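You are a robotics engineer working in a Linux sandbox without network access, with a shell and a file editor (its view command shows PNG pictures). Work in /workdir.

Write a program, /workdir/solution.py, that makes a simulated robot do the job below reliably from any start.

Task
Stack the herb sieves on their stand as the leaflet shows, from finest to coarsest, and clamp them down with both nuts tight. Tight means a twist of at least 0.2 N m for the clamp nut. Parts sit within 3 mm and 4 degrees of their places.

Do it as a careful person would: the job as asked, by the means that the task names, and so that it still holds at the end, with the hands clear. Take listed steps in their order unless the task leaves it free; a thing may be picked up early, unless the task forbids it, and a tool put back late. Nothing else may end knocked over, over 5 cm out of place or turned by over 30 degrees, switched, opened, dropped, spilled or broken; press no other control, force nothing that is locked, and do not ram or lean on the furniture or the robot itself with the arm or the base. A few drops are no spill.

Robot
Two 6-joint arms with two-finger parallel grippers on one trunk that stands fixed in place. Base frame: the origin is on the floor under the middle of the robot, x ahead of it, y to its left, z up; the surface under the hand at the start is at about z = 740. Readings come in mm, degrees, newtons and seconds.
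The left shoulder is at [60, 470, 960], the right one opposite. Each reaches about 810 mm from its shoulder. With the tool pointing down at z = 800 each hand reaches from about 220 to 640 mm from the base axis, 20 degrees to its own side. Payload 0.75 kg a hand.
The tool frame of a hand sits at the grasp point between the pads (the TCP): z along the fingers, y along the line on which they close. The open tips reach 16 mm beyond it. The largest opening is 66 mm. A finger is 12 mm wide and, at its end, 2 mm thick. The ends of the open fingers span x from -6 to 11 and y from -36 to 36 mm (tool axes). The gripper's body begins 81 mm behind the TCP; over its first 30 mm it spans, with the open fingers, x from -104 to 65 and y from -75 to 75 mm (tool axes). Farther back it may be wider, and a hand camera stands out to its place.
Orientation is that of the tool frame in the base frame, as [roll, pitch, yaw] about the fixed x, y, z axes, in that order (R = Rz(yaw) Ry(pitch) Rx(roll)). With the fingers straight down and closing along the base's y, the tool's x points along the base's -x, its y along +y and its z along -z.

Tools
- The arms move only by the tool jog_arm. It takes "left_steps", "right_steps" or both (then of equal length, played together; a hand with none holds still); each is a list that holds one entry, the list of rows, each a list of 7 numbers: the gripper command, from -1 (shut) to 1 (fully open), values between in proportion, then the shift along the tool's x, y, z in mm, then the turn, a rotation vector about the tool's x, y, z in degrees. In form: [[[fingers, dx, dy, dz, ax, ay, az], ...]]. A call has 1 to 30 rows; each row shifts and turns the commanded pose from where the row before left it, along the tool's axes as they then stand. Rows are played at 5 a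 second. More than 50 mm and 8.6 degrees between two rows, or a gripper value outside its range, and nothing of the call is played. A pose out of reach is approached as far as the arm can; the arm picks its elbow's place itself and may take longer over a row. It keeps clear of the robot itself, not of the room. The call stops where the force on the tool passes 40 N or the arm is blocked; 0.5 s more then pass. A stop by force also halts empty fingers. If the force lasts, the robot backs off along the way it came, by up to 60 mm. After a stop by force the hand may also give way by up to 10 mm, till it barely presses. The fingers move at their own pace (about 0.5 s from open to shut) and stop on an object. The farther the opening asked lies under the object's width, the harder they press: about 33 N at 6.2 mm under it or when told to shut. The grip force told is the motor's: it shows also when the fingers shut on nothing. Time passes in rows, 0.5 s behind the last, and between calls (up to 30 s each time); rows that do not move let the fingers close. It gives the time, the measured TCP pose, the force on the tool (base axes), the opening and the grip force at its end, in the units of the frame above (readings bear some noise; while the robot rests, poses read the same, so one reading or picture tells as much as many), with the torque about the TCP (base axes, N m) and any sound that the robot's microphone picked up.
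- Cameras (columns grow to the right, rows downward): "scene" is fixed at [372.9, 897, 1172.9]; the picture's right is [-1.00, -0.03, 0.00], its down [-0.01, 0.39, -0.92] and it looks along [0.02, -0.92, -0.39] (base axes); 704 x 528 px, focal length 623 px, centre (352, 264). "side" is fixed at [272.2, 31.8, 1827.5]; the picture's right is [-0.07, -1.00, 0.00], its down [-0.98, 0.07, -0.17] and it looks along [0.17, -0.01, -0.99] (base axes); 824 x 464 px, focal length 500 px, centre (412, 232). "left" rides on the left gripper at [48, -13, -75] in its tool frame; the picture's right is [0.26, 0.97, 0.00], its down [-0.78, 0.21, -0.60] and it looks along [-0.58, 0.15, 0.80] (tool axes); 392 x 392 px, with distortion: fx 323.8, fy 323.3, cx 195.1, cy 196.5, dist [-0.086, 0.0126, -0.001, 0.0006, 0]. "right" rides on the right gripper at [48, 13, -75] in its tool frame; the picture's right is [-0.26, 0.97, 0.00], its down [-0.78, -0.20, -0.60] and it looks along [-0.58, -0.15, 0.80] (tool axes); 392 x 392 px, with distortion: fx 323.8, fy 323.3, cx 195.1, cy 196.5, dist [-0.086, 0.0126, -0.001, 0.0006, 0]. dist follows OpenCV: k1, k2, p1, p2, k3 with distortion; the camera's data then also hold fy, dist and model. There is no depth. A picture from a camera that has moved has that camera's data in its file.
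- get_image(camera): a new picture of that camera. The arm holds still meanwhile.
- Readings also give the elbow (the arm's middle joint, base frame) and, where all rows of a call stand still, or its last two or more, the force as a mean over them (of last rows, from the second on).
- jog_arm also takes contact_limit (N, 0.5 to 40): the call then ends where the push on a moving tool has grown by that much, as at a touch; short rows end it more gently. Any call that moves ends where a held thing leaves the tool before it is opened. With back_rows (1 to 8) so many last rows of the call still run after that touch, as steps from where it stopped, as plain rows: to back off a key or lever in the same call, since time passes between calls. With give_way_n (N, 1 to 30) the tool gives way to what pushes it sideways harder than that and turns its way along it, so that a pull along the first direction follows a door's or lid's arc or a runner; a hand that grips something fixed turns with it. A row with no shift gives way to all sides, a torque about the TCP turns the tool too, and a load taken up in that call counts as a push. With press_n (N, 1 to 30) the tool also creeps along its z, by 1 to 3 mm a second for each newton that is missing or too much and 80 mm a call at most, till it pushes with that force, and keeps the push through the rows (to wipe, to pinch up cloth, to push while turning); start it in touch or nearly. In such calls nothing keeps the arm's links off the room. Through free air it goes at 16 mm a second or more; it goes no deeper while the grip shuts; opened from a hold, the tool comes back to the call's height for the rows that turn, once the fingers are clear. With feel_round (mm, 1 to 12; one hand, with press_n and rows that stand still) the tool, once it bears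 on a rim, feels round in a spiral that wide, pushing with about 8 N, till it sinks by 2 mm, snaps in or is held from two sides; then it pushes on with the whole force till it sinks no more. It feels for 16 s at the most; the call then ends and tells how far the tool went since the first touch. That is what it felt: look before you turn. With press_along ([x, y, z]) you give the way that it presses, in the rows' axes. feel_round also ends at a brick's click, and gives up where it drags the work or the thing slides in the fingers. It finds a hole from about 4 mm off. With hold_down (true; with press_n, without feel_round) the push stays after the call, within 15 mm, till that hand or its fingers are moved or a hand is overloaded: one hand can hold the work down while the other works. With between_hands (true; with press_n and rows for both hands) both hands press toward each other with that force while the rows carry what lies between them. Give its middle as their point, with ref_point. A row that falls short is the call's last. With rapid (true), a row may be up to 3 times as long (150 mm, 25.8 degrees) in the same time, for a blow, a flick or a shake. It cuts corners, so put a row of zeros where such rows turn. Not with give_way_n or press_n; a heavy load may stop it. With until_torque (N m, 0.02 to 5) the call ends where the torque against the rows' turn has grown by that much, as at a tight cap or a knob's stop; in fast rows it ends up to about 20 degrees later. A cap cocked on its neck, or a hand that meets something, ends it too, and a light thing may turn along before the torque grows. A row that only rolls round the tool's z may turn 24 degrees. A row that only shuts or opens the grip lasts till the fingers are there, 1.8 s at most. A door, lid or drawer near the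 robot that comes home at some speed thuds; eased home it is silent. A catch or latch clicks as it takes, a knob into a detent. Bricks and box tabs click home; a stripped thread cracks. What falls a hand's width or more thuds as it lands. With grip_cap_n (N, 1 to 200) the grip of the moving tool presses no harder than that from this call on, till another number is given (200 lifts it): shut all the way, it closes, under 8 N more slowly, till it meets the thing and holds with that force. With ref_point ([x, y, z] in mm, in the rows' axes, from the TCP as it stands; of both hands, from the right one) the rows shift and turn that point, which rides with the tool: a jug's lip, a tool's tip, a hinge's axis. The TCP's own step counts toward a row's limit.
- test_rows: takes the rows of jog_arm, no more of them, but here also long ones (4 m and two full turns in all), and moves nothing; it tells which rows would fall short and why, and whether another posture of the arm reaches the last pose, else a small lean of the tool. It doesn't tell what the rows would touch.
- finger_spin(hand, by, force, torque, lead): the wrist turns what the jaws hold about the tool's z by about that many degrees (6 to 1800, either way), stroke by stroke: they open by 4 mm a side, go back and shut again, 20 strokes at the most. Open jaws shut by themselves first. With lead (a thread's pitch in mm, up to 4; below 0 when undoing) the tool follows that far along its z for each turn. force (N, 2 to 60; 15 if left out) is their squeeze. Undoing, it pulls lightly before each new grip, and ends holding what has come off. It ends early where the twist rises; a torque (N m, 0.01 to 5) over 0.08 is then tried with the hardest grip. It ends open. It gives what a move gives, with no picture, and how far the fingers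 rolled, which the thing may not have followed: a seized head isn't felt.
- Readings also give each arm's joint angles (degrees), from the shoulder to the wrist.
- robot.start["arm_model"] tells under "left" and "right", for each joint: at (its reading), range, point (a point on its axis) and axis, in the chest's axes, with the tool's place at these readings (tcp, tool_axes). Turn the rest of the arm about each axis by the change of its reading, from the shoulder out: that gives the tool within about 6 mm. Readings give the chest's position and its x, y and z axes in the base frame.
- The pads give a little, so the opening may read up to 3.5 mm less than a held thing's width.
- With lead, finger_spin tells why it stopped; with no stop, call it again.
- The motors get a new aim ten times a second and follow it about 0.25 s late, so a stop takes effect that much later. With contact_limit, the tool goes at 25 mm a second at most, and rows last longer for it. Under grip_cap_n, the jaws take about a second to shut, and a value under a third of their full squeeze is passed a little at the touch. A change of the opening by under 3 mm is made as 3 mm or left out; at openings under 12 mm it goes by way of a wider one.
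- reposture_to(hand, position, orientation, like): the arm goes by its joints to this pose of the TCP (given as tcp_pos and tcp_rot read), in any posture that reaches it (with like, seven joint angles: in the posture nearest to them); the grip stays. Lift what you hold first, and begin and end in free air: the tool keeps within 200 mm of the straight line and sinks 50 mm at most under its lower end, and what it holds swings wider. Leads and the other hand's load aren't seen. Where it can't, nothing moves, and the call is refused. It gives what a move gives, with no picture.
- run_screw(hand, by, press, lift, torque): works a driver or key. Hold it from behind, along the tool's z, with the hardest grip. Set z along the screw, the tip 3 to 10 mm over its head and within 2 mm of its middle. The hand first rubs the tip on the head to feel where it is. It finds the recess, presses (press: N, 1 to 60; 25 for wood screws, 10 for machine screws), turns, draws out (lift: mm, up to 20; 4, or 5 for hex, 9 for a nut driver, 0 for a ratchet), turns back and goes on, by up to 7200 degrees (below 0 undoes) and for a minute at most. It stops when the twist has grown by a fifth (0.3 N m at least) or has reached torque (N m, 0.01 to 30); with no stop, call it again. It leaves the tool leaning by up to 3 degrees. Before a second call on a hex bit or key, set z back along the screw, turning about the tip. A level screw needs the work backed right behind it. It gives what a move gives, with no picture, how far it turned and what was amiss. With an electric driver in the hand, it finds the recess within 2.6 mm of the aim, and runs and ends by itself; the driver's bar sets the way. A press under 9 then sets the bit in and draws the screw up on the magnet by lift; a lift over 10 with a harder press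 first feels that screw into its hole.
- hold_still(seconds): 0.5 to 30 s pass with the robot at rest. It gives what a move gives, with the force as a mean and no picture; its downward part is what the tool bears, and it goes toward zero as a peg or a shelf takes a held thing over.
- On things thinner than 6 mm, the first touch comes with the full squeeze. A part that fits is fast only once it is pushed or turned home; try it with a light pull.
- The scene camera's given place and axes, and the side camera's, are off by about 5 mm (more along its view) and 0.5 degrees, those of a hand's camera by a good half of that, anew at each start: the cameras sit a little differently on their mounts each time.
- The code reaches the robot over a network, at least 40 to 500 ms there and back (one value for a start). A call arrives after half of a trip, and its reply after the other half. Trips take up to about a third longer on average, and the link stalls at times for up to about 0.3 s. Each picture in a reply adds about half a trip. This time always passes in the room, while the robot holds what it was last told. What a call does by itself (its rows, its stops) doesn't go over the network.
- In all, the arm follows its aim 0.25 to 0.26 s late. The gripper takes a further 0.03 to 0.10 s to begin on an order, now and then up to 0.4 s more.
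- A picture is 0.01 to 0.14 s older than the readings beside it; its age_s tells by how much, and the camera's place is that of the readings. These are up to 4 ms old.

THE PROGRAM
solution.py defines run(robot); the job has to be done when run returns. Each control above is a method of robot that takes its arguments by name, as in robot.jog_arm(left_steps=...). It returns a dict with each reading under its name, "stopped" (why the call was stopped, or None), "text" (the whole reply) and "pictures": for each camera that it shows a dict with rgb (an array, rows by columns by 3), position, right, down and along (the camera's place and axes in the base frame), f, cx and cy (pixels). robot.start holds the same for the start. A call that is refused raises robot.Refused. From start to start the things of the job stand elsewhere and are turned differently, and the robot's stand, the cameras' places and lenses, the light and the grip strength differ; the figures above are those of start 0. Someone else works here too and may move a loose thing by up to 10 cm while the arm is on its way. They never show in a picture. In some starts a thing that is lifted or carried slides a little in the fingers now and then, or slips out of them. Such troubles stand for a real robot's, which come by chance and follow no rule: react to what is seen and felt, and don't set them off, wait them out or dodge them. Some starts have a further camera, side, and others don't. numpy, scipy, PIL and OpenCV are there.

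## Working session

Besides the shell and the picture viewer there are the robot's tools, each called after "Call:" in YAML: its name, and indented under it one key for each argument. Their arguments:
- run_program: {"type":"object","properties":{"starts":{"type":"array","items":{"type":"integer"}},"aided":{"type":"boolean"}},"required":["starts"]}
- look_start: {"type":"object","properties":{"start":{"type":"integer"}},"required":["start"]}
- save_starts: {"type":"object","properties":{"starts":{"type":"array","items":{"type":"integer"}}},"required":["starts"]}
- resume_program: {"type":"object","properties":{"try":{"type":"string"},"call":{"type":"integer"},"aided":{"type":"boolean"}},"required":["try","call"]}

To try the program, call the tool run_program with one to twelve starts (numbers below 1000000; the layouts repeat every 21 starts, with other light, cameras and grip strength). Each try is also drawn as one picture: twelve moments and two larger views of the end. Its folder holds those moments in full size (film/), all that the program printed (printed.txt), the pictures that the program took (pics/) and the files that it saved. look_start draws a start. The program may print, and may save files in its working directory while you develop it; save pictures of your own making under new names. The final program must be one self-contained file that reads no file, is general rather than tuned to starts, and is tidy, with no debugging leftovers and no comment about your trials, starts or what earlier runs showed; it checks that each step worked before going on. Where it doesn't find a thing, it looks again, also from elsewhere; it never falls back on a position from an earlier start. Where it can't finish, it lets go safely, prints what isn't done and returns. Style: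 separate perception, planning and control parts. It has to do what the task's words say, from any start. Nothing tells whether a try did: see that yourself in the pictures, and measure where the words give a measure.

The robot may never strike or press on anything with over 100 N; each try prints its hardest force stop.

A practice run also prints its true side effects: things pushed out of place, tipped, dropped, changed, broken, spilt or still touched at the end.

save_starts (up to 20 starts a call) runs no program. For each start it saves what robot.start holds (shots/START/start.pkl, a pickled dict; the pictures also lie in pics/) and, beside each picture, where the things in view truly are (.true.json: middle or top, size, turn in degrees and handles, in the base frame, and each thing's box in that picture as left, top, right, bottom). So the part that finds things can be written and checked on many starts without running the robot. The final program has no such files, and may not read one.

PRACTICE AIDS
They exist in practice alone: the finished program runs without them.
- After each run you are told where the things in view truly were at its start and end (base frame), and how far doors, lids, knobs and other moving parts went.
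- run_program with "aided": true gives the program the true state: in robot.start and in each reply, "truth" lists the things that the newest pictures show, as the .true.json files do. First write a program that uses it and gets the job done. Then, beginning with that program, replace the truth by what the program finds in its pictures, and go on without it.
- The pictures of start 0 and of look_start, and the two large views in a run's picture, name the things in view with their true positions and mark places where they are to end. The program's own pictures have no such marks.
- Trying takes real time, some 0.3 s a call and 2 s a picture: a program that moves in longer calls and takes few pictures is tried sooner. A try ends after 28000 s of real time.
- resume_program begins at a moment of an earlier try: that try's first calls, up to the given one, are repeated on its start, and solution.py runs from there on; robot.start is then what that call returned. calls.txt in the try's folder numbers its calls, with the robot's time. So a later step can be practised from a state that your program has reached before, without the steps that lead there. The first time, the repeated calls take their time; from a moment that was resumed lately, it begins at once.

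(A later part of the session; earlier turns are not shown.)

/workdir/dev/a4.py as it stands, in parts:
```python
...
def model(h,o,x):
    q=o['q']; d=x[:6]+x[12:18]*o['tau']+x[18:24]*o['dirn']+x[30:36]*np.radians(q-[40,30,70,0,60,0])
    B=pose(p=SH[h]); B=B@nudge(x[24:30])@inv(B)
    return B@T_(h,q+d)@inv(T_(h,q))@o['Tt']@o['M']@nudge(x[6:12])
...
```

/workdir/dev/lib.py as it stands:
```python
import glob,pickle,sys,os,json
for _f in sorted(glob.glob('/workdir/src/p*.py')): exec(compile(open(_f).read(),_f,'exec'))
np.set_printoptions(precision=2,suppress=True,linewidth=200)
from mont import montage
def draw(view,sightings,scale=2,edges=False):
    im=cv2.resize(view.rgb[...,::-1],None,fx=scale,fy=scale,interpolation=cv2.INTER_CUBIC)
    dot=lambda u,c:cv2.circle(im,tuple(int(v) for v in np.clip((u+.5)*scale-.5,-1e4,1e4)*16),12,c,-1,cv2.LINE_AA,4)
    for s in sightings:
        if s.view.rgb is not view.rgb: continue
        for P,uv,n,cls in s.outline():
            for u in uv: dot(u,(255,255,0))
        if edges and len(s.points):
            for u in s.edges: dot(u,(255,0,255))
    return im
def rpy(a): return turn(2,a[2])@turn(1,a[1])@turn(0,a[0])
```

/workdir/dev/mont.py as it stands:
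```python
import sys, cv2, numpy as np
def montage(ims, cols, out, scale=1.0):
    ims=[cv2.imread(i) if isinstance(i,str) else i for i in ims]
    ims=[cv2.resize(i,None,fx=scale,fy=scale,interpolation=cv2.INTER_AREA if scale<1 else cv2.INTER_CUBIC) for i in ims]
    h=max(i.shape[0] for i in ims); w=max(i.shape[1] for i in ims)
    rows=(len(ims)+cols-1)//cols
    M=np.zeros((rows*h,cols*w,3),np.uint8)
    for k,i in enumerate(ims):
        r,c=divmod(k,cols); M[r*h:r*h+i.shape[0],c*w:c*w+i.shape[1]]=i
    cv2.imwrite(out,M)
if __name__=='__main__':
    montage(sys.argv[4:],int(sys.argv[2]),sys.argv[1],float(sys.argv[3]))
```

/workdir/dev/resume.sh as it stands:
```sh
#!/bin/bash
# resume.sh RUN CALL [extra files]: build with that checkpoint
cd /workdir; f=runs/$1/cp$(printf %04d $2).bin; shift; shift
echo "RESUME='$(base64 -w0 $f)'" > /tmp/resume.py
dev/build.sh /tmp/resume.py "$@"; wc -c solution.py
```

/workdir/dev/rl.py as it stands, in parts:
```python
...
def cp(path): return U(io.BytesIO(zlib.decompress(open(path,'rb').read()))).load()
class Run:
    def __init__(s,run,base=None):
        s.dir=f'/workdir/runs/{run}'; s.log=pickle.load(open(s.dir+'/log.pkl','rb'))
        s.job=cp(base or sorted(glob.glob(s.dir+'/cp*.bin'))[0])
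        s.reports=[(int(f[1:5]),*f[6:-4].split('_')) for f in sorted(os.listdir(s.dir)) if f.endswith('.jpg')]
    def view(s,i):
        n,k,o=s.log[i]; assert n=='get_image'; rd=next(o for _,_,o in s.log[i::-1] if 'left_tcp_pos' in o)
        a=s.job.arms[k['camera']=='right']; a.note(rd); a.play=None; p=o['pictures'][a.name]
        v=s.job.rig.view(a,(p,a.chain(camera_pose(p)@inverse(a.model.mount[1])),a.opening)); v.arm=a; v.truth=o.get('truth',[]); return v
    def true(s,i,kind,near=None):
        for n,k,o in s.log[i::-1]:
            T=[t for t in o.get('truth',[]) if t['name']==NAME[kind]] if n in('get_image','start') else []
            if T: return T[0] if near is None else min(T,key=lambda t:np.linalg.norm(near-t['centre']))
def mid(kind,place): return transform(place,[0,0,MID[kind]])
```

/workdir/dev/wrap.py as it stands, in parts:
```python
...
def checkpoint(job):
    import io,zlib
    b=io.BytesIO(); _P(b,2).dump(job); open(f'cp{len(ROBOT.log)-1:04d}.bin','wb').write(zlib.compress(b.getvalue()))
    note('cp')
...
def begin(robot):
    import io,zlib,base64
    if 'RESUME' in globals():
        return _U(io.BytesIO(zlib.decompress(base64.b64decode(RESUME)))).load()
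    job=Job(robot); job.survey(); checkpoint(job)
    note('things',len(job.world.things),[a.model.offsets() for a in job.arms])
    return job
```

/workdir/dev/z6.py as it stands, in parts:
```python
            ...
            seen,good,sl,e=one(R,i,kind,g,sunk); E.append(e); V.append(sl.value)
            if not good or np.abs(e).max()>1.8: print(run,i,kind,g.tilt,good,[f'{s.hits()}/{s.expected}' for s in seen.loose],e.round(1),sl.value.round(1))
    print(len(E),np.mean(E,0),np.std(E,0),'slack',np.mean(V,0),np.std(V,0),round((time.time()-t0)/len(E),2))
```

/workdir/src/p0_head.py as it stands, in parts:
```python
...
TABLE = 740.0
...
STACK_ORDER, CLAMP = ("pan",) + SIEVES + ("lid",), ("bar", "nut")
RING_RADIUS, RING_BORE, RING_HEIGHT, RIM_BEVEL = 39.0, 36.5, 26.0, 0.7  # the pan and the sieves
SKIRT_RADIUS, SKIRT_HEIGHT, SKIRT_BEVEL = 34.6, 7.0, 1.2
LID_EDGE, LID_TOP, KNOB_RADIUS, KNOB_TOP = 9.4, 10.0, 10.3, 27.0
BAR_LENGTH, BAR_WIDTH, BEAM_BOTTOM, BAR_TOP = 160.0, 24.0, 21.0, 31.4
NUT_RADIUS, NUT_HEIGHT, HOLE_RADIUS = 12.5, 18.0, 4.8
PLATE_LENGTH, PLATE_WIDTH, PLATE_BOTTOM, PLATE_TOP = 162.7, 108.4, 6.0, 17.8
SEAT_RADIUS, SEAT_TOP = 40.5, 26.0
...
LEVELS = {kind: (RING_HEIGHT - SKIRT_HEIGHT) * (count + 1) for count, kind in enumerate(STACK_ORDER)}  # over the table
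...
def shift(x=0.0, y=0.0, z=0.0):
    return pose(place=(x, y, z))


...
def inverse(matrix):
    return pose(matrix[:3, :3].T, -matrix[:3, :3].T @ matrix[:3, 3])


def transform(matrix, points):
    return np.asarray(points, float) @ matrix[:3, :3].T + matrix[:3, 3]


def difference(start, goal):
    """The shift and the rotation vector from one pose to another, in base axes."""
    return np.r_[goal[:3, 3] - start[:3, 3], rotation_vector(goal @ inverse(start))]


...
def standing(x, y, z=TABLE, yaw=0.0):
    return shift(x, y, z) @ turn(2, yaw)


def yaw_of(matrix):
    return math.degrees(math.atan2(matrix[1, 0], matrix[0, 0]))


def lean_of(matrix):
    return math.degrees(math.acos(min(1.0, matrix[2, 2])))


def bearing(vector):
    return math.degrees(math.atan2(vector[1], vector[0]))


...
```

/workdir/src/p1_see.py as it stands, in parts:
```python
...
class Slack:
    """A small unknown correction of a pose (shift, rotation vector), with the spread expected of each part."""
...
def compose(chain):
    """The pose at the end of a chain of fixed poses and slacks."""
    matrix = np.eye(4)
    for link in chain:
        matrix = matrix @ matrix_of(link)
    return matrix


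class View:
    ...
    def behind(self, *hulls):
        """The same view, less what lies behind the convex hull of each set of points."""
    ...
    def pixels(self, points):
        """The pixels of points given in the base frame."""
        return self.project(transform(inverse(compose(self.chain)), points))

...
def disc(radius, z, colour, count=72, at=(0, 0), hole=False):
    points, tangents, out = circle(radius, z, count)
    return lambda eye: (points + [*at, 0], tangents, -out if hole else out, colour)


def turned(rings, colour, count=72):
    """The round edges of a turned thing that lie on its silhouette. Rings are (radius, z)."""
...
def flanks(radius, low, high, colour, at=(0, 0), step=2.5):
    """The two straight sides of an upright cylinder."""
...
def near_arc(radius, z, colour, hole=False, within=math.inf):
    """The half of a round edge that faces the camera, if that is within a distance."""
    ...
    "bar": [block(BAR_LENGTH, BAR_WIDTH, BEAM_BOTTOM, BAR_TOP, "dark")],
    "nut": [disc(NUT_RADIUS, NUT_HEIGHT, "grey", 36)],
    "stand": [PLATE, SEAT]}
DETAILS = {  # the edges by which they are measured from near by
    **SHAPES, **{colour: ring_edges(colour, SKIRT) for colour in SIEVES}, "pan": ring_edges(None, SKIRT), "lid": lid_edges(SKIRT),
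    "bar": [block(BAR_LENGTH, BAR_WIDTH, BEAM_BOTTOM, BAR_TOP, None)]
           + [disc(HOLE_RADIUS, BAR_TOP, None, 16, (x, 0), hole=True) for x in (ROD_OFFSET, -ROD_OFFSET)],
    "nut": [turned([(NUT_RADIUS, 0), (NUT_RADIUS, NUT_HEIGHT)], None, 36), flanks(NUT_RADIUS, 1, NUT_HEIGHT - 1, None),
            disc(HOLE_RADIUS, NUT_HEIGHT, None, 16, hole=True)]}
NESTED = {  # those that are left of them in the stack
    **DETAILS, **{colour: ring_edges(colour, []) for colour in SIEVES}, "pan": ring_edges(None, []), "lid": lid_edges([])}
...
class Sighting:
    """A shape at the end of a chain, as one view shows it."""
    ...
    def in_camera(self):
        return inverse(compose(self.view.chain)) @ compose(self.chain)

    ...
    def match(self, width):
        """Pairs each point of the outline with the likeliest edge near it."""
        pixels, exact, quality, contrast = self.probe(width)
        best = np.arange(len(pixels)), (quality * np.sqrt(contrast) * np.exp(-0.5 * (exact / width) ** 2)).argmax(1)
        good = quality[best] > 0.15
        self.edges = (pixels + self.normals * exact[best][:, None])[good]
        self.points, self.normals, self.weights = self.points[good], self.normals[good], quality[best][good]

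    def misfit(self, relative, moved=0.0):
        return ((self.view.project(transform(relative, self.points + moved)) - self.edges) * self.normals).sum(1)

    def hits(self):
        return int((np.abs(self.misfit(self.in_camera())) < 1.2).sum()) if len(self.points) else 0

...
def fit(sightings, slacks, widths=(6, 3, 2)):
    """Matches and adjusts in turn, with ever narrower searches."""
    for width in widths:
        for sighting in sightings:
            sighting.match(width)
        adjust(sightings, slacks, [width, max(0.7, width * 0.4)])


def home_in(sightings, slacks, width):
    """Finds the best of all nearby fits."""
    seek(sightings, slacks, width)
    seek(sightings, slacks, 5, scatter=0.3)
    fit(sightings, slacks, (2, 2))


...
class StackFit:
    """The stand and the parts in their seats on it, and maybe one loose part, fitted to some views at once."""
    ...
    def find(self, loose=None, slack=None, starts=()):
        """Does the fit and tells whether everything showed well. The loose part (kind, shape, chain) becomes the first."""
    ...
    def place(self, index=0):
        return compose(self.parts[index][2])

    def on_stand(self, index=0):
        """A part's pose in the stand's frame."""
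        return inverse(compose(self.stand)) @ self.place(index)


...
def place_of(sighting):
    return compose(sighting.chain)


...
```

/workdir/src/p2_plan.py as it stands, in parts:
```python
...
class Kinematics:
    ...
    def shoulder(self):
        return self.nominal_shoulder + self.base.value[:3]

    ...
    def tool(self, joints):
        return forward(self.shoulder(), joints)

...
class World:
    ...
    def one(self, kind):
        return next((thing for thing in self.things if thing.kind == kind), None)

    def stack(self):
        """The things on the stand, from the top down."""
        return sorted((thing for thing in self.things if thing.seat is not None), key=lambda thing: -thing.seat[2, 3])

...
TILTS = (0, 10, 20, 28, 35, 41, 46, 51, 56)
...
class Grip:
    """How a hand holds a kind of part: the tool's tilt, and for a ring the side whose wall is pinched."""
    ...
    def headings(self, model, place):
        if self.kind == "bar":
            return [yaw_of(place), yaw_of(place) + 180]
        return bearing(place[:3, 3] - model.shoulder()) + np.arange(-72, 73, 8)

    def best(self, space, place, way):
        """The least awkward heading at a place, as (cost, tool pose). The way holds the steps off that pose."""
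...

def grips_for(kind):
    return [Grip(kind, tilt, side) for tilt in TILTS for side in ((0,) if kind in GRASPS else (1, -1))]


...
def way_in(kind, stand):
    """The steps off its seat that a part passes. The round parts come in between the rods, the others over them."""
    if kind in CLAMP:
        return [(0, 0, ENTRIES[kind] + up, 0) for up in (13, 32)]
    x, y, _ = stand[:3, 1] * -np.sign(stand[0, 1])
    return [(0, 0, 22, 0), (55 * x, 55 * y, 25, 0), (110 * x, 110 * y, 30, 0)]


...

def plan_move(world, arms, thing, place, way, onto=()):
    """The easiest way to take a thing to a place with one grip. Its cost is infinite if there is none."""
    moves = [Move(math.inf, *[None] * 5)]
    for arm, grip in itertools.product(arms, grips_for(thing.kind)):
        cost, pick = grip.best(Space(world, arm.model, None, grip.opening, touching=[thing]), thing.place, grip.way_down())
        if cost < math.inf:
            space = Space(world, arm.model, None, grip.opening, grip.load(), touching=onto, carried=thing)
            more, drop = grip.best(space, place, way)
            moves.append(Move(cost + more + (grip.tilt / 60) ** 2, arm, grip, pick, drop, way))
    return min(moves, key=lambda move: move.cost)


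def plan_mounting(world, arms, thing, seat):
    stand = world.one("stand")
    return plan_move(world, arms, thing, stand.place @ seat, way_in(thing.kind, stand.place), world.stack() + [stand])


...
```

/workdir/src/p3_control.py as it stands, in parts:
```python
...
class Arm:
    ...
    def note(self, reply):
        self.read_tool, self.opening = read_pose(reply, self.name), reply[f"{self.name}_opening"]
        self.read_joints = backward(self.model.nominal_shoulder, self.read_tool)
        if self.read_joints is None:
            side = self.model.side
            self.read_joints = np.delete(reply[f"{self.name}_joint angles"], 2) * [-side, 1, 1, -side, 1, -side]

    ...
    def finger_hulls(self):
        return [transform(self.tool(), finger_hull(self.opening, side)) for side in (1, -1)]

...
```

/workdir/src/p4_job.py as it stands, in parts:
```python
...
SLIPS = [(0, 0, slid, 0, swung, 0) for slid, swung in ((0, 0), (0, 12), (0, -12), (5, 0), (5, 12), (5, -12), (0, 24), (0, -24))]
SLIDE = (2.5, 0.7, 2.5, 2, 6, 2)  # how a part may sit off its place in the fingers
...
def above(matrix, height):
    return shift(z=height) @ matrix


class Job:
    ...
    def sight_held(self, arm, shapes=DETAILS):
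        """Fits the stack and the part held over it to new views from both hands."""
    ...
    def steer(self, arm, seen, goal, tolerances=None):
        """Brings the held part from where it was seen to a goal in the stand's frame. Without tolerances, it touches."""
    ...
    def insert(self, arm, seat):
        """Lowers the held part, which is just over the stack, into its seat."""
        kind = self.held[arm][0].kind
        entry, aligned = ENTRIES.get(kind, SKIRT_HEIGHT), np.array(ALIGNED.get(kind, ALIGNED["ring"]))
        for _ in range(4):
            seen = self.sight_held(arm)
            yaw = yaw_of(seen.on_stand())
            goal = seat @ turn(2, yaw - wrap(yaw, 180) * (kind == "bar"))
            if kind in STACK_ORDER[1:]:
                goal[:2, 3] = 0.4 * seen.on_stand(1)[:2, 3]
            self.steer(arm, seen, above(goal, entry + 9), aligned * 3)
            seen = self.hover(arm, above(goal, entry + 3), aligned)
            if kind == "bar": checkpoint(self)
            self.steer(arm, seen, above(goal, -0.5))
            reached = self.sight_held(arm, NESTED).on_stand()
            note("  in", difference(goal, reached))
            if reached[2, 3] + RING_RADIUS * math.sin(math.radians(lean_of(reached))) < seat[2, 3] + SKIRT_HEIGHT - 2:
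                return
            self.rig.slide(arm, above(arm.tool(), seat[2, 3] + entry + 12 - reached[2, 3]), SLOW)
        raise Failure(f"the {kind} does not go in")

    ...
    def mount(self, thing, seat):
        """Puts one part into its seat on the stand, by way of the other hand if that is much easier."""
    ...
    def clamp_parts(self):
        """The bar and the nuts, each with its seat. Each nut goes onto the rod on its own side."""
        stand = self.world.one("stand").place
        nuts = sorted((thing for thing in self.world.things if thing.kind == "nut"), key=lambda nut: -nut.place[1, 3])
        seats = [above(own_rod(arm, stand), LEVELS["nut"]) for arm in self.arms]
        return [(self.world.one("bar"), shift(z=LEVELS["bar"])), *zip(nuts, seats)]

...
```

View /tmp/m2.png

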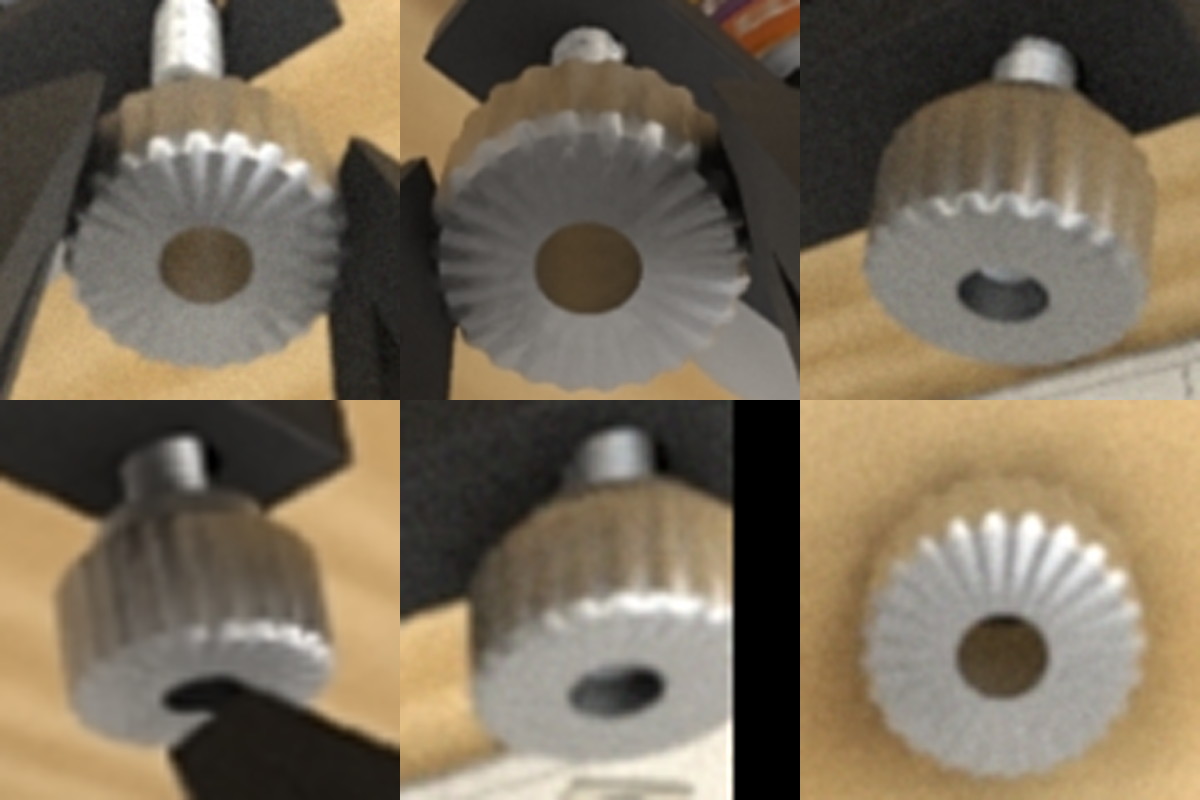

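```bash
cd /workdir/dev && cat > n2.py <<'E'
from rl import *
R=Run('016_start9')
def crop(i,p,h=48):
    v=R.view(i); c=v.pixels(np.array(p,float)); x,y=int(c[0]),int(c[1]); im=np.pad(v.rgb,((h,h),(h,h),(0,0)))[y:y+2*h,x:x+2*h]
    return cv2.resize(im[...,::-1],(400,400),interpolation=cv2.INTER_CUBIC)
L=(380,66,942);Rr=(372,-62,942)
ims=[crop(61,L,50),crop(61,Rr,70),crop(62,L,50),crop(80,L,50),crop(80,Rr,50),crop(81,L,40)]
cv2.imwrite('/tmp/m2.png',np.vstack([np.hstack(ims[:3]),np.hstack(ims[3:])]))
print([t for t in R.view(81).truth if t['name'] in('clamp bar','sieve stand')])
E
python3 n2.py; cd ../runs/016_start9;  python3 /workdir/dev/mont.py /tmp/m.png 1 0.7 r0074_held_bar.jpg
```

```text
[{'name': 'clamp bar', 'centre': [377.0, 3.0, 917.0], 'size': [160.0, 24.0, 31.0], 'yaw': -93.0, 'tilt': 0, 'foot_top_z': [902.0, 933.0]}, {'name': 'sieve stand', 'centre': [376.0, 2.0, 847.0], 'size': [164.0, 110.0, 214.0], 'yaw': -94.0, 'tilt': 0, 'foot_top_z': [740.0, 954.0]}]
```

View /tmp/m2.png

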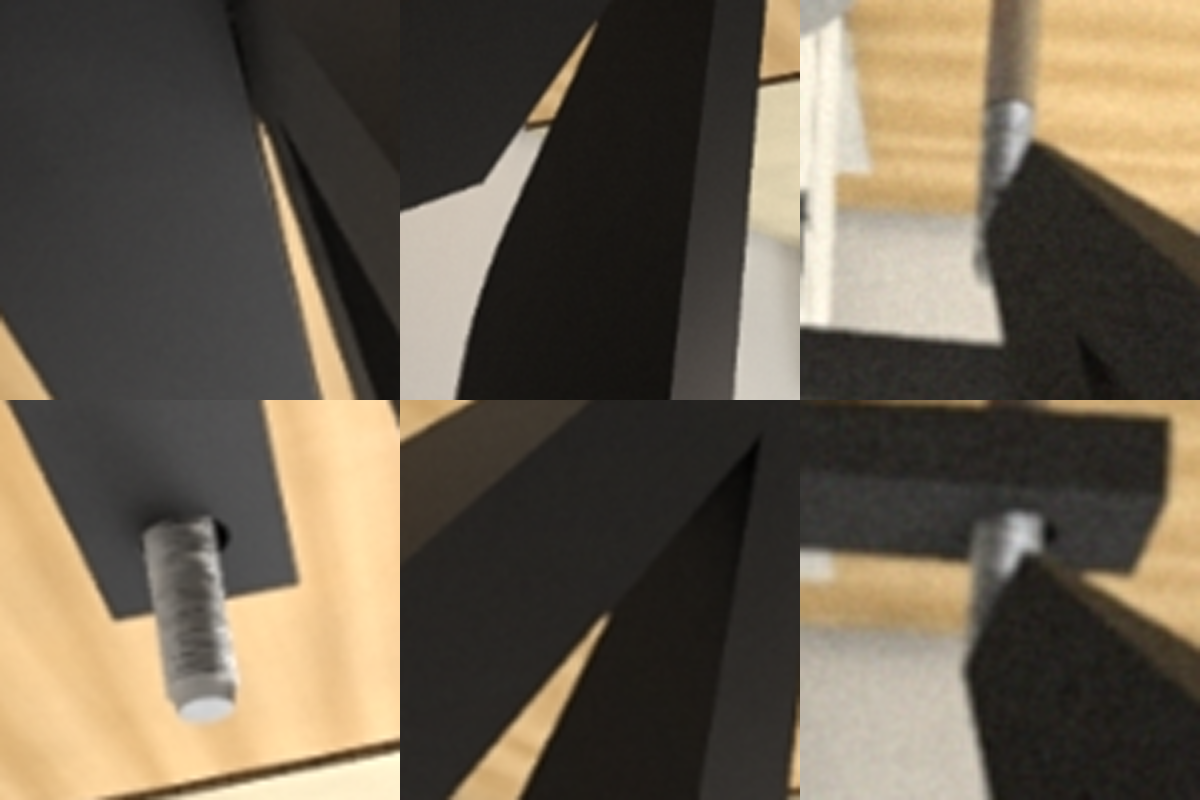

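View /tmp/m.png

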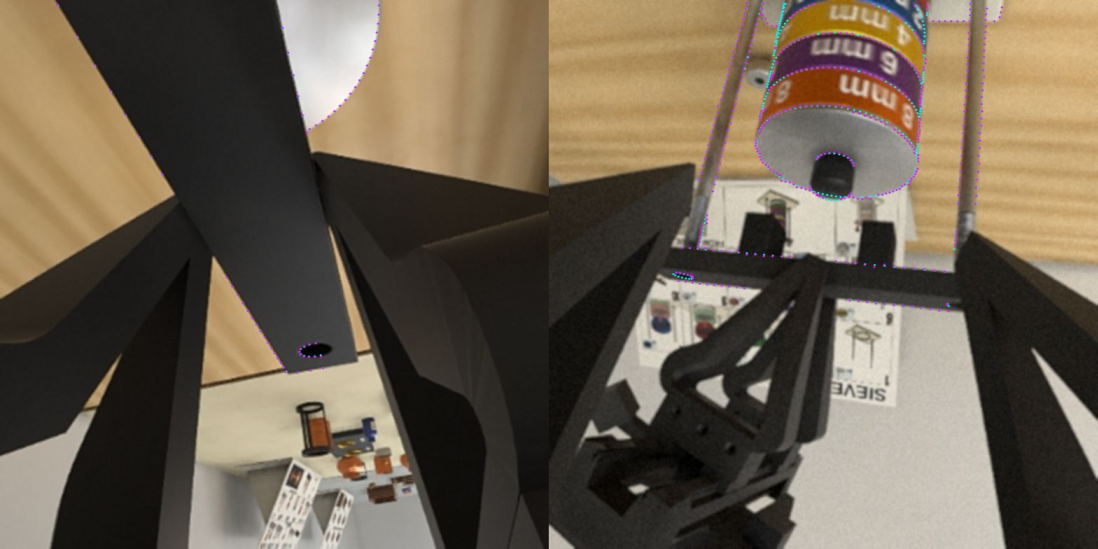

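```bash
cd /workdir/dev && cat > n3.py <<'E'
from rl import *
R=Run('016_start9')
def rad(v,place,piece,w=3):
    s=Sighting(v,[piece],[place]); s.match(w)
    if len(s.points)<3: return 'none'
    m=s.misfit(s.in_camera()); d=transform(s.in_camera(),s.points)[:,2]/v.focal[0]
    return f'{-np.median(m*d):+.2f}±{np.std(m*d):.2f}({len(m)}/{s.expected})'
for i,k in [(9,0),(86,0),(305,0),(362,0),(472,0),(528,0)]:
    v=R.view(i); t=min((t for t in v.truth if t['name']=='clamp nut'),key=lambda t:np.linalg.norm(np.array(t['centre'])-v.arm.tool()[:3,3]))
    sl=Slack(3,3,0.01,.01,.01,0); P=standing(*t['centre'][:2])
    s=Sighting(v,[disc(4.2,18,None,32,hole=True),disc(12.6,18,'grey',72)],[P,sl]); home_in([s],[sl],12); P=place_of(s)
    print(i,sl.value[:3],'hole',rad(v,P,disc(4.2,18,None,32,hole=True)),'top',rad(v,P,disc(12.6,18,'grey',144)),'dist',np.linalg.norm(compose(v.chain)[:3,3]-P[:3,3]-[0,0,18]).round())
E
python3 n3.py
```

```text
9 [0.3  0.76 0.  ] hole -0.10±0.33(32/32) top +0.08±0.38(141/144) dist 126.0
86 [ 1.49 -0.38  0.  ] hole -0.10±0.18(32/32) top +0.07±0.35(144/144) dist 138.0
305 [ 1.38 -0.19  0.  ] hole -0.16±0.23(32/32) top +0.07±0.39(144/144) dist 141.0
362 [ 1.52 -0.46 -0.  ] hole -0.10±0.25(32/32) top +0.12±0.44(144/144) dist 144.0
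472 [1.08 0.81 0.  ] hole -0.12±0.44(32/32) top +0.11±0.28(144/144) dist 131.0
528 [1.83 1.31 0.  ] hole -0.18±0.18(32/32) top +0.04±0.34(144/144) dist 134.0
```

```bash
cd /workdir/dev && cat > n4.py <<'E'
from rl import *
R=Run('016_start9')
def rad(v,place,piece,w=3):
    s=Sighting(v,[piece],[place]); s.match(w)
    if len(s.points)<3: return 'none'
    m=s.misfit(s.in_camera()); d=transform(s.in_camera(),s.points)[:,2]/v.focal[0]
    return f'{-np.median(m*d):+.2f}±{np.std(m*d):.2f}({len(m)}/{s.expected})'
def centre(v,P,piece):
    sl=Slack(3,3,0.001,.001,.001,0); s=Sighting(v,[piece],[P,sl]); fit([s],[sl],(4,3,2,2)); return place_of(s)[:2,3]
for i,k in [(9,0),(86,0),(305,0),(362,0),(472,0),(528,0)]:
    v=R.view(i); t=min((t for t in v.truth if t['name']=='clamp nut'),key=lambda t:np.linalg.norm(np.array(t['centre'])-v.arm.tool()[:3,3]))
    sl=Slack(3,3,0.01,.01,.01,0); P=standing(*t['centre'][:2])
    s=Sighting(v,[disc(4.1,18,None,32,hole=True),disc(12.7,18,'grey',72)],[P,sl]); home_in([s],[sl],12); P=place_of(s)
    a=centre(v,P,disc(4.1,18,None,32,hole=True)); b=centre(v,P,disc(12.7,18,'grey',144)); e=compose(v.chain)[:3,3]-P[:3,3]-[0,0,18]
    print(i,b-a,'dz',-(b-a)@e[:2]/(e[:2]@e[:2])*e[2],'view',math.degrees(math.atan2(np.hypot(*e[:2]),e[2])))
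ims=[]
for i in (457,458,542,664,665,575+1):
    v=R.view(i); 
    st=standing(376,2,yaw=-93.6); seats=[(k,shift(z=LEVELS[k])) for k in STACK_ORDER+('bar',)][::-1]
    F=StackFit([v],st,seats); F.find(); S=compose(F.stand)
    P=S@shift(-64 if i in(457,458,542,576) else 64,0,200)
    sl=Slack(2,2,1,.1,.1,0); s=Sighting(v,[disc(4.1,18,None,32,hole=True),disc(12.7,17.3,'grey',72),flanks(12.7,7,16,None,step=1)],[P,sl]); home_in([s],[sl],10); P=place_of(s)
    print(i,sl.value[:3],'flank',rad(v,P,flanks(12.7,7,16,None,step=1)),'low',rad(v,P,near_arc(12.7,5,None)),'collar',rad(v,P,flanks(7.5,0,2,None,step=.3)),rad(v,P,near_arc(7.5,0,None)))
    s=Sighting(v,[disc(4.1,18,None,32,hole=True),disc(12.7,17.3,'grey',72),flanks(12.7,7,16,None,step=1),near_arc(12.7,5,None),near_arc(7.5,0,None)],[P])
    im=draw(v,[s],5); c=(v.pixels(P[:3,3]+[0,0,9])*5).astype(int); ims.append(np.pad(im,((200,200),(200,200),(0,0)))[max(c[1],0):,max(c[0],0):][:400,:400])
ims=[cv2.resize(i,(400,400)) if i.size else np.zeros((400,400,3),np.uint8) for i in ims]
cv2.imwrite('/tmp/m2.png',np.vstack([np.hstack(ims[:3]),np.hstack(ims[3:])]))
E
python3 n4.py
```

```text
9 [-0.52 -0.58] dz -1.2766206387962376 view 31.359645894404157
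86 [-0.51  0.12] dz -1.228430064796808 view 23.127136123965684
305 [-0.44 -0.47] dz -1.5285474531972034 view 22.25998470389408
362 [0.6  0.78] dz -1.0978043713484564 view 41.35886160190247
472 [-0.75 -0.12] dz -1.3762086125692643 view 28.85414042400967
528 [-0.46  0.19] dz -1.2394065971849575 view 21.60134099474041
457 [-1.16 -1.99  2.69] flank +0.08±0.18(18/18) low -0.61±0.32(44/44) collar +0.07±0.52(11/12) +0.09±0.32(44/46)
458 [ 2.14 -1.21  1.18] flank +0.32±0.39(18/18) low -0.20±0.61(46/46) collar -0.36±0.79(12/12) +0.52±0.56(47/47)
542 [-1.03 -1.86  1.71] flank +0.26±0.03(9/9) low -0.25±0.47(35/35) collar +0.17±0.75(12/12) +0.41±0.72(47/47)
664 [ 1.53 -1.98  2.25] flank +0.07±0.18(18/18) low -0.49±0.26(39/39) collar -0.60±0.49(12/12) +0.05±0.54(43/43)
665 [-0.25 -0.62  1.4 ] flank +0.41±0.39(18/18) low -0.14±0.63(46/46) collar +1.66±1.98(10/12) +0.60±1.01(47/47)
576 [0. 0. 0.] flank none low none collar none none
```

View /tmp/m2.png

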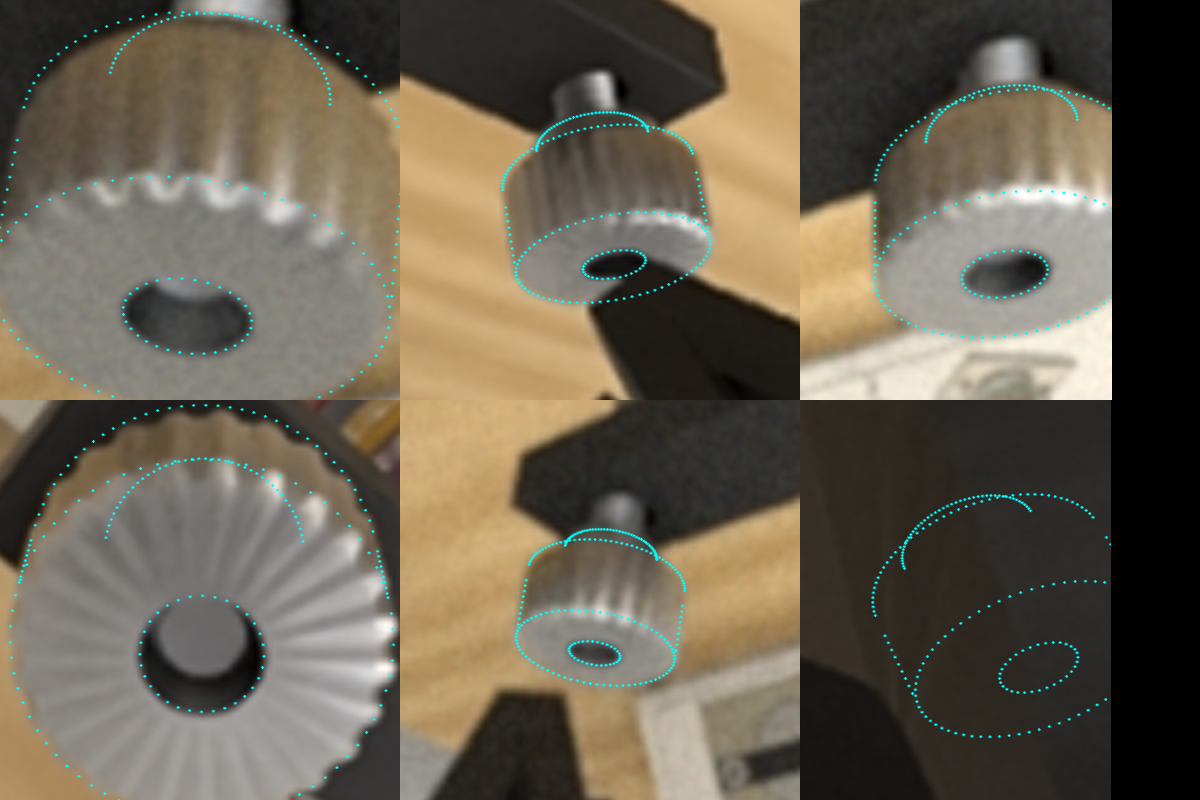

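```bash
cd /workdir && python3 - <<'E'
import re
p='src/p0_head.py'; s=open(p).read()
s=s.replace("""BAR_LENGTH, BAR_WIDTH, BEAM_BOTTOM, BAR_TOP = 160.0, 24.0, 21.0, 31.4
NUT_RADIUS, NUT_HEIGHT, HOLE_RADIUS = 12.5, 18.0, 4.8
""","""BAR_LENGTH, BAR_WIDTH, BEAM_BOTTOM, BAR_TOP, BAR_BORE = 160.0, 24.0, 21.0, 31.4, 4.8
NUT_RADIUS, NUT_HEIGHT, NUT_BORE, KNURL_BOTTOM, KNURL_TOP, COLLAR_RADIUS = 12.8, 18.0, 4.1, 6.0, 16.8, 8.0
""")
open(p,'w').write(s)
p='src/p1_see.py'; s=open(p).read()
s=s.replace("""disc(HOLE_RADIUS, BAR_TOP""","""disc(BAR_BORE, BAR_TOP""")
s=s.replace("""    "nut": [turned([(NUT_RADIUS, 0), (NUT_RADIUS, NUT_HEIGHT)], None, 36), flanks(NUT_RADIUS, 1, NUT_HEIGHT - 1, None),
            disc(HOLE_RADIUS, NUT_HEIGHT, None, 16, hole=True)]}""","""    "nut": [turned([(COLLAR_RADIUS, 0), (NUT_RADIUS, KNURL_BOTTOM), (NUT_RADIUS, KNURL_TOP)], None, 48),
            flanks(NUT_RADIUS, KNURL_BOTTOM, KNURL_TOP, None, step=1.5), near_arc(NUT_RADIUS, KNURL_TOP, "grey"),
            disc(NUT_BORE, NUT_HEIGHT, None, 36, hole=True)]}""")
s=s.replace('''"nut": [disc(NUT_RADIUS, NUT_HEIGHT, "grey", 36)]''','''"nut": [disc(NUT_RADIUS, KNURL_TOP, "grey", 36)]''')
open(p,'w').write(s)
E
cat > dev/h1.py <<'E'
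"""Offline check of held fits: h1.py RUN [kind] [max]"""
from rl import *
run=sys.argv[1]; R=Run(run); kind=sys.argv[2]
cps=sorted(glob.glob(R.dir+'/cp*.bin')); E=[]; ims=[]
for i,tag,k in R.reports:
    if tag!='held' or k!=kind: continue
    c=[f for f in cps if int(f[-8:-4])<i][-1]; R.job=cp(c); job=R.job
    a,b=R.view(i-1),R.view(i); arm=a.arm; 
    if not job.held[arm]: continue
    thing,grip=job.held[arm]
    views=[a.behind(*b.arm.finger_hulls()),b.behind(*a.arm.finger_hulls())]
    F=StackFit(views,job.world.one('stand').place,[(t.kind,t.seat) for t in job.world.stack()]); sl=Slack(*SLIDE)
    good=F.find((kind,DETAILS[kind],a.hand+[sl,inverse(grip.tool)]),sl,SLIPS)
    m=mid(kind,F.place()); t=R.true(i,kind,m); ts=R.true(i,'stand')
    e=m-t['centre']-(mid('stand',compose(F.stand))-ts['centre'])
    print(i,good,[f'{s.hits()}/{s.expected}' for s in F.loose],'slack',sl.value.round(1),'err',e.round(1),'lean',round(lean_of(F.place())),t['tilt'])
    E.append(e); ims.append(np.hstack([draw(v,F.sightings,2,True) for v in views])); cv2.imwrite(f'/tmp/h{i}.png',ims[-1])
    if len(E)>=int(sys.argv[3]): break
print(np.mean(E,0),np.std(E,0))
E
cd dev; python3 h1.py 016_start9 nut 70 | awk 'NR%3==1'
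```

```text
99 True ['70/87', '30/45'] slack [-1.6  0.5  0.3 -2.  -2.2 -0.3] err [ 0.9 -0.7 -0.1] lean 3 0
117 True ['74/87', '31/43'] slack [-1.5  0.5  0.1 -0.8 -2.1 -0.3] err [0.6 0.1 0.3] lean 2 3
134 True ['56/84', '34/44'] slack [-5.5  0.7 -0.2 -0.6 13.3 -0.1] err [ 0.8 -0.8  0.3] lean 9 12
151 True ['45/94', '20/48'] slack [ 0.6 -0.   3.8  3.  -7.4  0. ] err [-2.6  0.8 -4.9] lean 2 26
164 True ['52/94', '22/49'] slack [ 0.7  0.1  4.   0.4 10.5 -0. ] err [-3.5  2.8 -5.8] lean 12 27
185 True ['44/87', '23/40'] slack [-3.1  0.9  0.5 -0.   0.4 -0. ] err [ 0.8 -0.5  0.2] lean 15 12
202 True ['40/89', '24/40'] slack [-2.5 -0.7 -1.  -0.  -8.4  0. ] err [ 0.1 -2.9  1.3] lean 15 19
221 True ['49/94', '21/46'] slack [ 1.1  0.   3.4  1.3 10.  -0. ] err [-4.1  3.3 -5.3] lean 8 24
257 False ['42/106', '10/31'] slack [ 1.6 -0.   4.3  1.7 -2.5 -0.7] err [  1.6  -3.1 -10.1] lean 3 36
279 False ['50/95', '7/34'] slack [-1.4  0.2  2.6 -1.5  1.8  0.6] err [ 2.9 -4.4 -8.1] lean 3 36
323 True ['82/91', '12/33'] slack [ 0.9  0.3 -1.   0.6 -1.4 -0. ] err [-1.7 -0.5  0.9] lean 1 1
336 True ['79/95', '27/36'] slack [ 0.2  0.5  0.3  0.2 -2.5 -0. ] err [ 0.2 -1.1  0.1] lean 7 5
346 True ['59/83', '11/31'] slack [-2.8  0.1 -3.  -0.1 21.3  0. ] err [-1.8  0.5  1.1] lean 23 25
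382 True ['78/95', '5/5'] slack [ 1.1 -0.1 -1.8 -0.9 -1.2  0.3] err [-2.6  1.9  2.6] lean 5 4
392 True ['70/91', '3/4'] slack [-1.1  0.1 -1.5  0.1 11.9  0. ] err [-2.5  1.4  2.9] lean 16 19
415 True ['67/91', '3/4'] slack [-1.1  0.  -1.6  0.2 12.  -0.1] err [-2.   1.5  3.4] lean 14 17
424 True ['68/92', '15/15'] slack [-1.7  0.3 -0.2 -0.4 10.3  0.1] err [-0.8  0.4  0.1] lean 3 1
451 True ['69/92', '3/4'] slack [-1.1  0.1 -1.3 -0.2 10.6  0.1] err [-2.   1.5  2.7] lean 12 14
489 True ['84/96', '13/14'] slack [-1.2 -0.  -0.4  0.7 -1.3 -0. ] err [ 0.1 -0.3  0. ] lean 1 2
512 True ['65/86', '4/7'] slack [-4.3  0.5 -1.6  1.6 20.5 -0.1] err [-1.8 -2.2  2.7] lean 15 17
557 True ['83/93', '21/36'] slack [ 0.1 -0.1  0.3  0.8 -1.2  0.1] err [-0.3  0.3 -0.4] lean 1 1
574 True ['84/93', '21/34'] slack [ 0.2  0.   0.2  0.7 -1.2  0.1] err [-0.4 -0.4 -0.5] lean 2 1
587 True ['84/93', '21/35'] slack [ 0.2  0.1  0.   1.  -1.2  0. ] err [-0.1 -0.2 -0.5] lean 1 1
598 True ['87/93', '28/39'] slack [-0.   0.   0.2  1.  -0.1  0.1] err [-0.5 -0.5 -1.1] lean 2 2
```

```bash
cd /workdir && python3 dev/mont.py /tmp/m.png 1 0.7 /tmp/h382.png /tmp/h151.png
```

```text
(no output)
```

View /tmp/m.png

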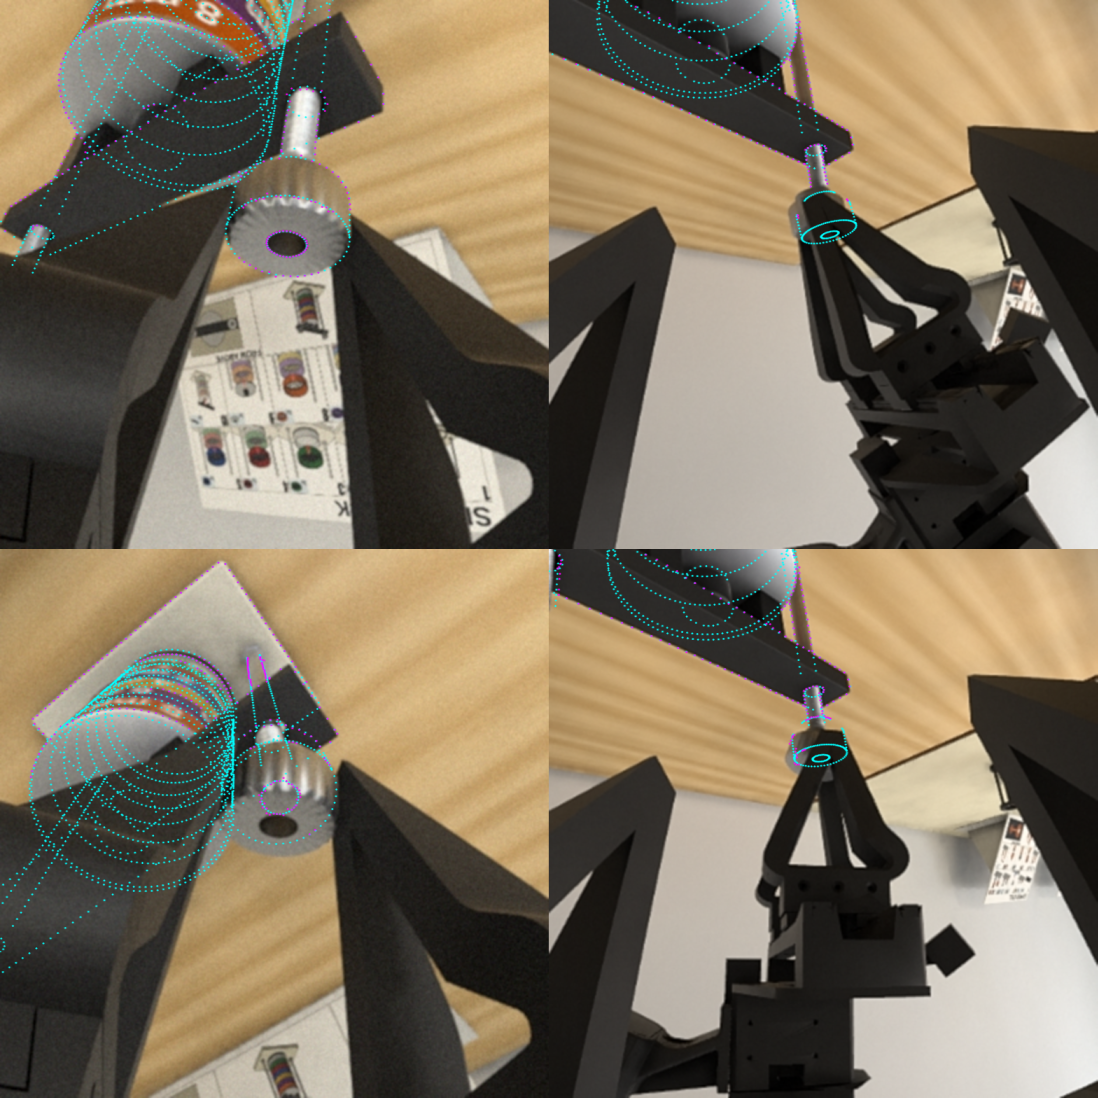

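```bash
cd /workdir && python3 - <<'E'
def sub(p,a,b):
    s=open(p).read(); assert s.count(a)==1,(p,a,s.count(a)); open(p,'w').write(s.replace(a,b))
sub('src/p1_see.py','''(NUT_RADIUS, KNURL_TOP)], None, 48),''','''(NUT_RADIUS, KNURL_TOP), (NUT_RADIUS - 0.9, NUT_HEIGHT)], None, 48),''')
sub('src/p2_plan.py','''            return [yaw_of(place), yaw_of(place) + 180]
''','''            return [yaw_of(place), yaw_of(place) + 180]
        if self.kind == "nut" and place[2, 3] > TABLE + BAR_TOP:  # the other hand is to look between the fingers
            return [bearing(model.shoulder() * [1, -1, 1] - place[:3, 3])]
''')
sub('src/p2_plan.py','''def grips_for(kind):
    return [Grip(kind, tilt, side) for tilt in TILTS for side''','''def grips_for(kind, tilts):
    return [Grip(kind, tilt, side) for tilt in tilts for side''')
sub('src/p2_plan.py','''def plan_move(world, arms, thing, place, way, onto=()):''','''def plan_move(world, arms, thing, place, way, onto=(), tilts=TILTS):''')
sub('src/p2_plan.py','''grips_for(thing.kind)):''','''grips_for(thing.kind, tilts)):''')
sub('src/p2_plan.py','''    stand = world.one("stand")
    return plan_move(world, arms, thing, stand.place @ seat, way_in(thing.kind, stand.place), world.stack() + [stand])''','''    """A nut is held from straight above, so that the wrist can turn it."""
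    stand, tilts = world.one("stand"), (0,) if thing.kind == "nut" else TILTS
    return plan_move(world, arms, thing, stand.place @ seat, way_in(thing.kind, stand.place), world.stack() + [stand], tilts)''')
sub('src/p4_job.py','''            if kind == "bar": checkpoint(self)
            self.steer(arm, seen, above(goal, -0.5))
            reached = self.sight_held(arm, NESTED).on_stand()
            note("  in", difference(goal, reached))
            if reached[2, 3] + RING_RADIUS * math.sin(math.radians(lean_of(reached))) < seat[2, 3] + SKIRT_HEIGHT - 2:
                return
''','''            for height in [entry - 6] * (kind in CLAMP) + [-0.5]:
                self.steer(arm, seen, above(goal, height))
                seen = self.sight_held(arm, NESTED)
                reached = seen.on_stand()
                note("  in", difference(goal, reached))
                rim = NUT_RADIUS if kind == "nut" else RING_RADIUS
                if reached[2, 3] + rim * math.sin(math.radians(lean_of(reached))) > seat[2, 3] + height + 5:
                    break
            else:
                return
''')
E
cat > dev/x2.py <<'E'
def run(robot):
    job=begin(robot); rig=job.rig
    for thing,seat in job.clamp_parts():
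        if thing.seat is None:
            job.mount(thing,seat); checkpoint(job)
E
dev/resume.sh 016_start9 82 dev/x2.py
```

```text
144606 solution.py
```

Call:
resume_program:
  try: "016_start9"
  call: 473
  aided: true

```text
start 9: the program ran to its end; ended at 848 s after 104 calls; force stops 0; side effects: none; picture: runs/017_start9/film.png
truly, at the start (base frame, mm): catch pan middle [497.0, -246.0, 753.0], turned 99.0 degrees; green sieve middle [324.0, 129.0, 753.0], turned 83.0 degrees; red sieve middle [510.0, 229.0, 753.0], turned -99.0 degrees; blue sieve middle [561.0, -364.0, 753.0], turned 90.0 degrees; yellow sieve middle [683.0, 259.0, 753.0], turned 113.0 degrees; purple sieve middle [693.0, 114.0, 753.0], turned 106.0 degrees; orange sieve middle [567.0, -129.0, 753.0], turned 170.0 degrees; sieve lid middle [609.0, -239.0, 753.0], turned 169.0 degrees; clamp bar middle [368.0, -126.0, 755.0], turned -169.0 degrees; clamp nut middle [418.0, 265.0, 749.0], turned -132.0 degrees; clamp nut middle [332.0, -66.0, 749.0], turned 78.0 degrees; sieve stand middle [520.0, 30.0, 847.0], turned -90.0 degrees
truly, at the end (base frame, mm): catch pan middle [376.0, 2.0, 772.0], turned 35.0 degrees; green sieve middle [375.0, 2.0, 791.0], turned -10.0 degrees; red sieve middle [375.0, 1.0, 810.0], turned -158.0 degrees; blue sieve middle [375.0, 2.0, 829.0], turned -177.0 degrees; yellow sieve middle [376.0, 2.0, 848.0], turned 106.0 degrees; purple sieve middle [377.0, 2.0, 867.0], turned 115.0 degrees; orange sieve middle [377.0, 2.0, 886.0], turned 93.0 degrees; sieve lid middle [377.0, 3.0, 905.0], turned -147.0 degrees; clamp bar middle [377.0, 3.0, 917.0], turned -93.0 degrees; clamp nut middle [380.0, 66.0, 949.0], turned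 132.0 degrees; clamp nut middle [373.0, -62.0, 949.0], turned 124.0 degrees; sieve stand middle [376.0, 2.0, 847.0], turned -94.0 degrees
calls 104 pics 32 cpu 19
```

```bash
cd /workdir/runs/017_start9 && cut -c1-150 report.txt; head -3 calls.txt; tail -2 calls.txt; ls *.bin
```

```text
0 # nut left 0 0
4  confirm nut 129/139 all 129/139 | err [ 1.2 -0.3  0.8] at [418.0, 265.0, 749.0] tilt 0
14  stand stand 85/89 all 158/170 | err [ 2.3  0.5 -0.2] at [376.0, 2.0, 847.0] tilt 0
17 # cp
19  held nut 77/87 all 525/660 rel [  5.3  65.6 225.9] lean 0.5 | err [-0.8  0.6  0.9] tilt 1
22  held nut 77/87 all 522/675 rel [  3.8  64.4 223.9] lean 0.4 | err [-0.2  0.4  0.9] tilt 0
33  held nut 77/87 all 533/664 rel [  4.6  62.9 215. ] lean 0.6 | err [-0.5  0.   0. ] tilt 0
39  held nut 80/87 all 529/663 rel [  4.1  63.8 217.4] lean 0.7 | err [ 0.  -0.2  0.4] tilt 0
42  held nut 81/87 all 504/646 rel [  3.7  64.6 205.2] lean 0.8 | err [-0.4  0.4  0.2] tilt 1
42 #   in [ 0.4  0.5  5.3  0.6 -0.6 -0.2]
45  held nut 76/87 all 490/631 rel [  3.8  64.1 200.9] lean 0.5 | err [-0.2  0.1  0.9] tilt 0
45 #   in [0.  0.2 0.9 0.2 0.4 0.1]
49  seated nut 113/139 all 644/818 rel [  4.1  63.8 200.5] lean 0.5 | err [-0.  -0.2  0.5] tilt 0
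50 # cp
50 # nut right 0 0
54  confirm nut 125/135 all 125/135 | err [1.3 0.8 0.6] at [482.0, -112.0, 749.0] tilt 0
63  stand stand 106/144 all 389/574 | err [ 2.5 -0.2 -0.1] at [376.0, 2.0, 847.0] tilt 0
67 # cp
69  held nut 83/93 all 725/1019 rel [ -3.6 -63.3 231.1] lean 1.0 | err [ 0.2 -0.6  0.1] tilt 0
72  held nut 80/93 all 731/1033 rel [ -4.5 -64.2 223.1] lean 0.4 | err [-0.8 -0.3  0.1] tilt 1
83  held nut 80/94 all 732/1026 rel [ -2.9 -63.8 217.8] lean 0.5 | err [-0.  -0.  -0.2] tilt 1
93  held nut 81/94 all 732/1016 rel [ -3.6 -63.7 216.7] lean 0.7 | err [-0.7  0.1 -0.3] tilt 1
96  held nut 81/88 all 689/969 rel [ -3.7 -63.5 205.6] lean 1.9 | err [-1.  -0.3 -0.4] tilt 3
96 #   in [ 0.4  0.1  5.6 -1.3  1.4 -0. ]
99  held nut 79/88 all 678/976 rel [ -3.7 -63.5 200.4] lean 1.3 | err [-1.1  0.4  0.4] tilt 0
99 #   in [ 0.5  0.3  0.4 -0.5 -1.2  0.2]
103  seated nut 106/137 all 847/1203 rel [ -3.7 -63.5 200.5] lean 0.9 | err [-0.9  0.4  0.5] tilt 0
104 # cp
1 2.2 s jog_arm
2 2.3 s get_image
3 2.4 s get_image
576 844.6 s get_image
577 847.7 s jog_arm
cp0017.bin
cp0050.bin
cp0067.bin
cp0104.bin
```

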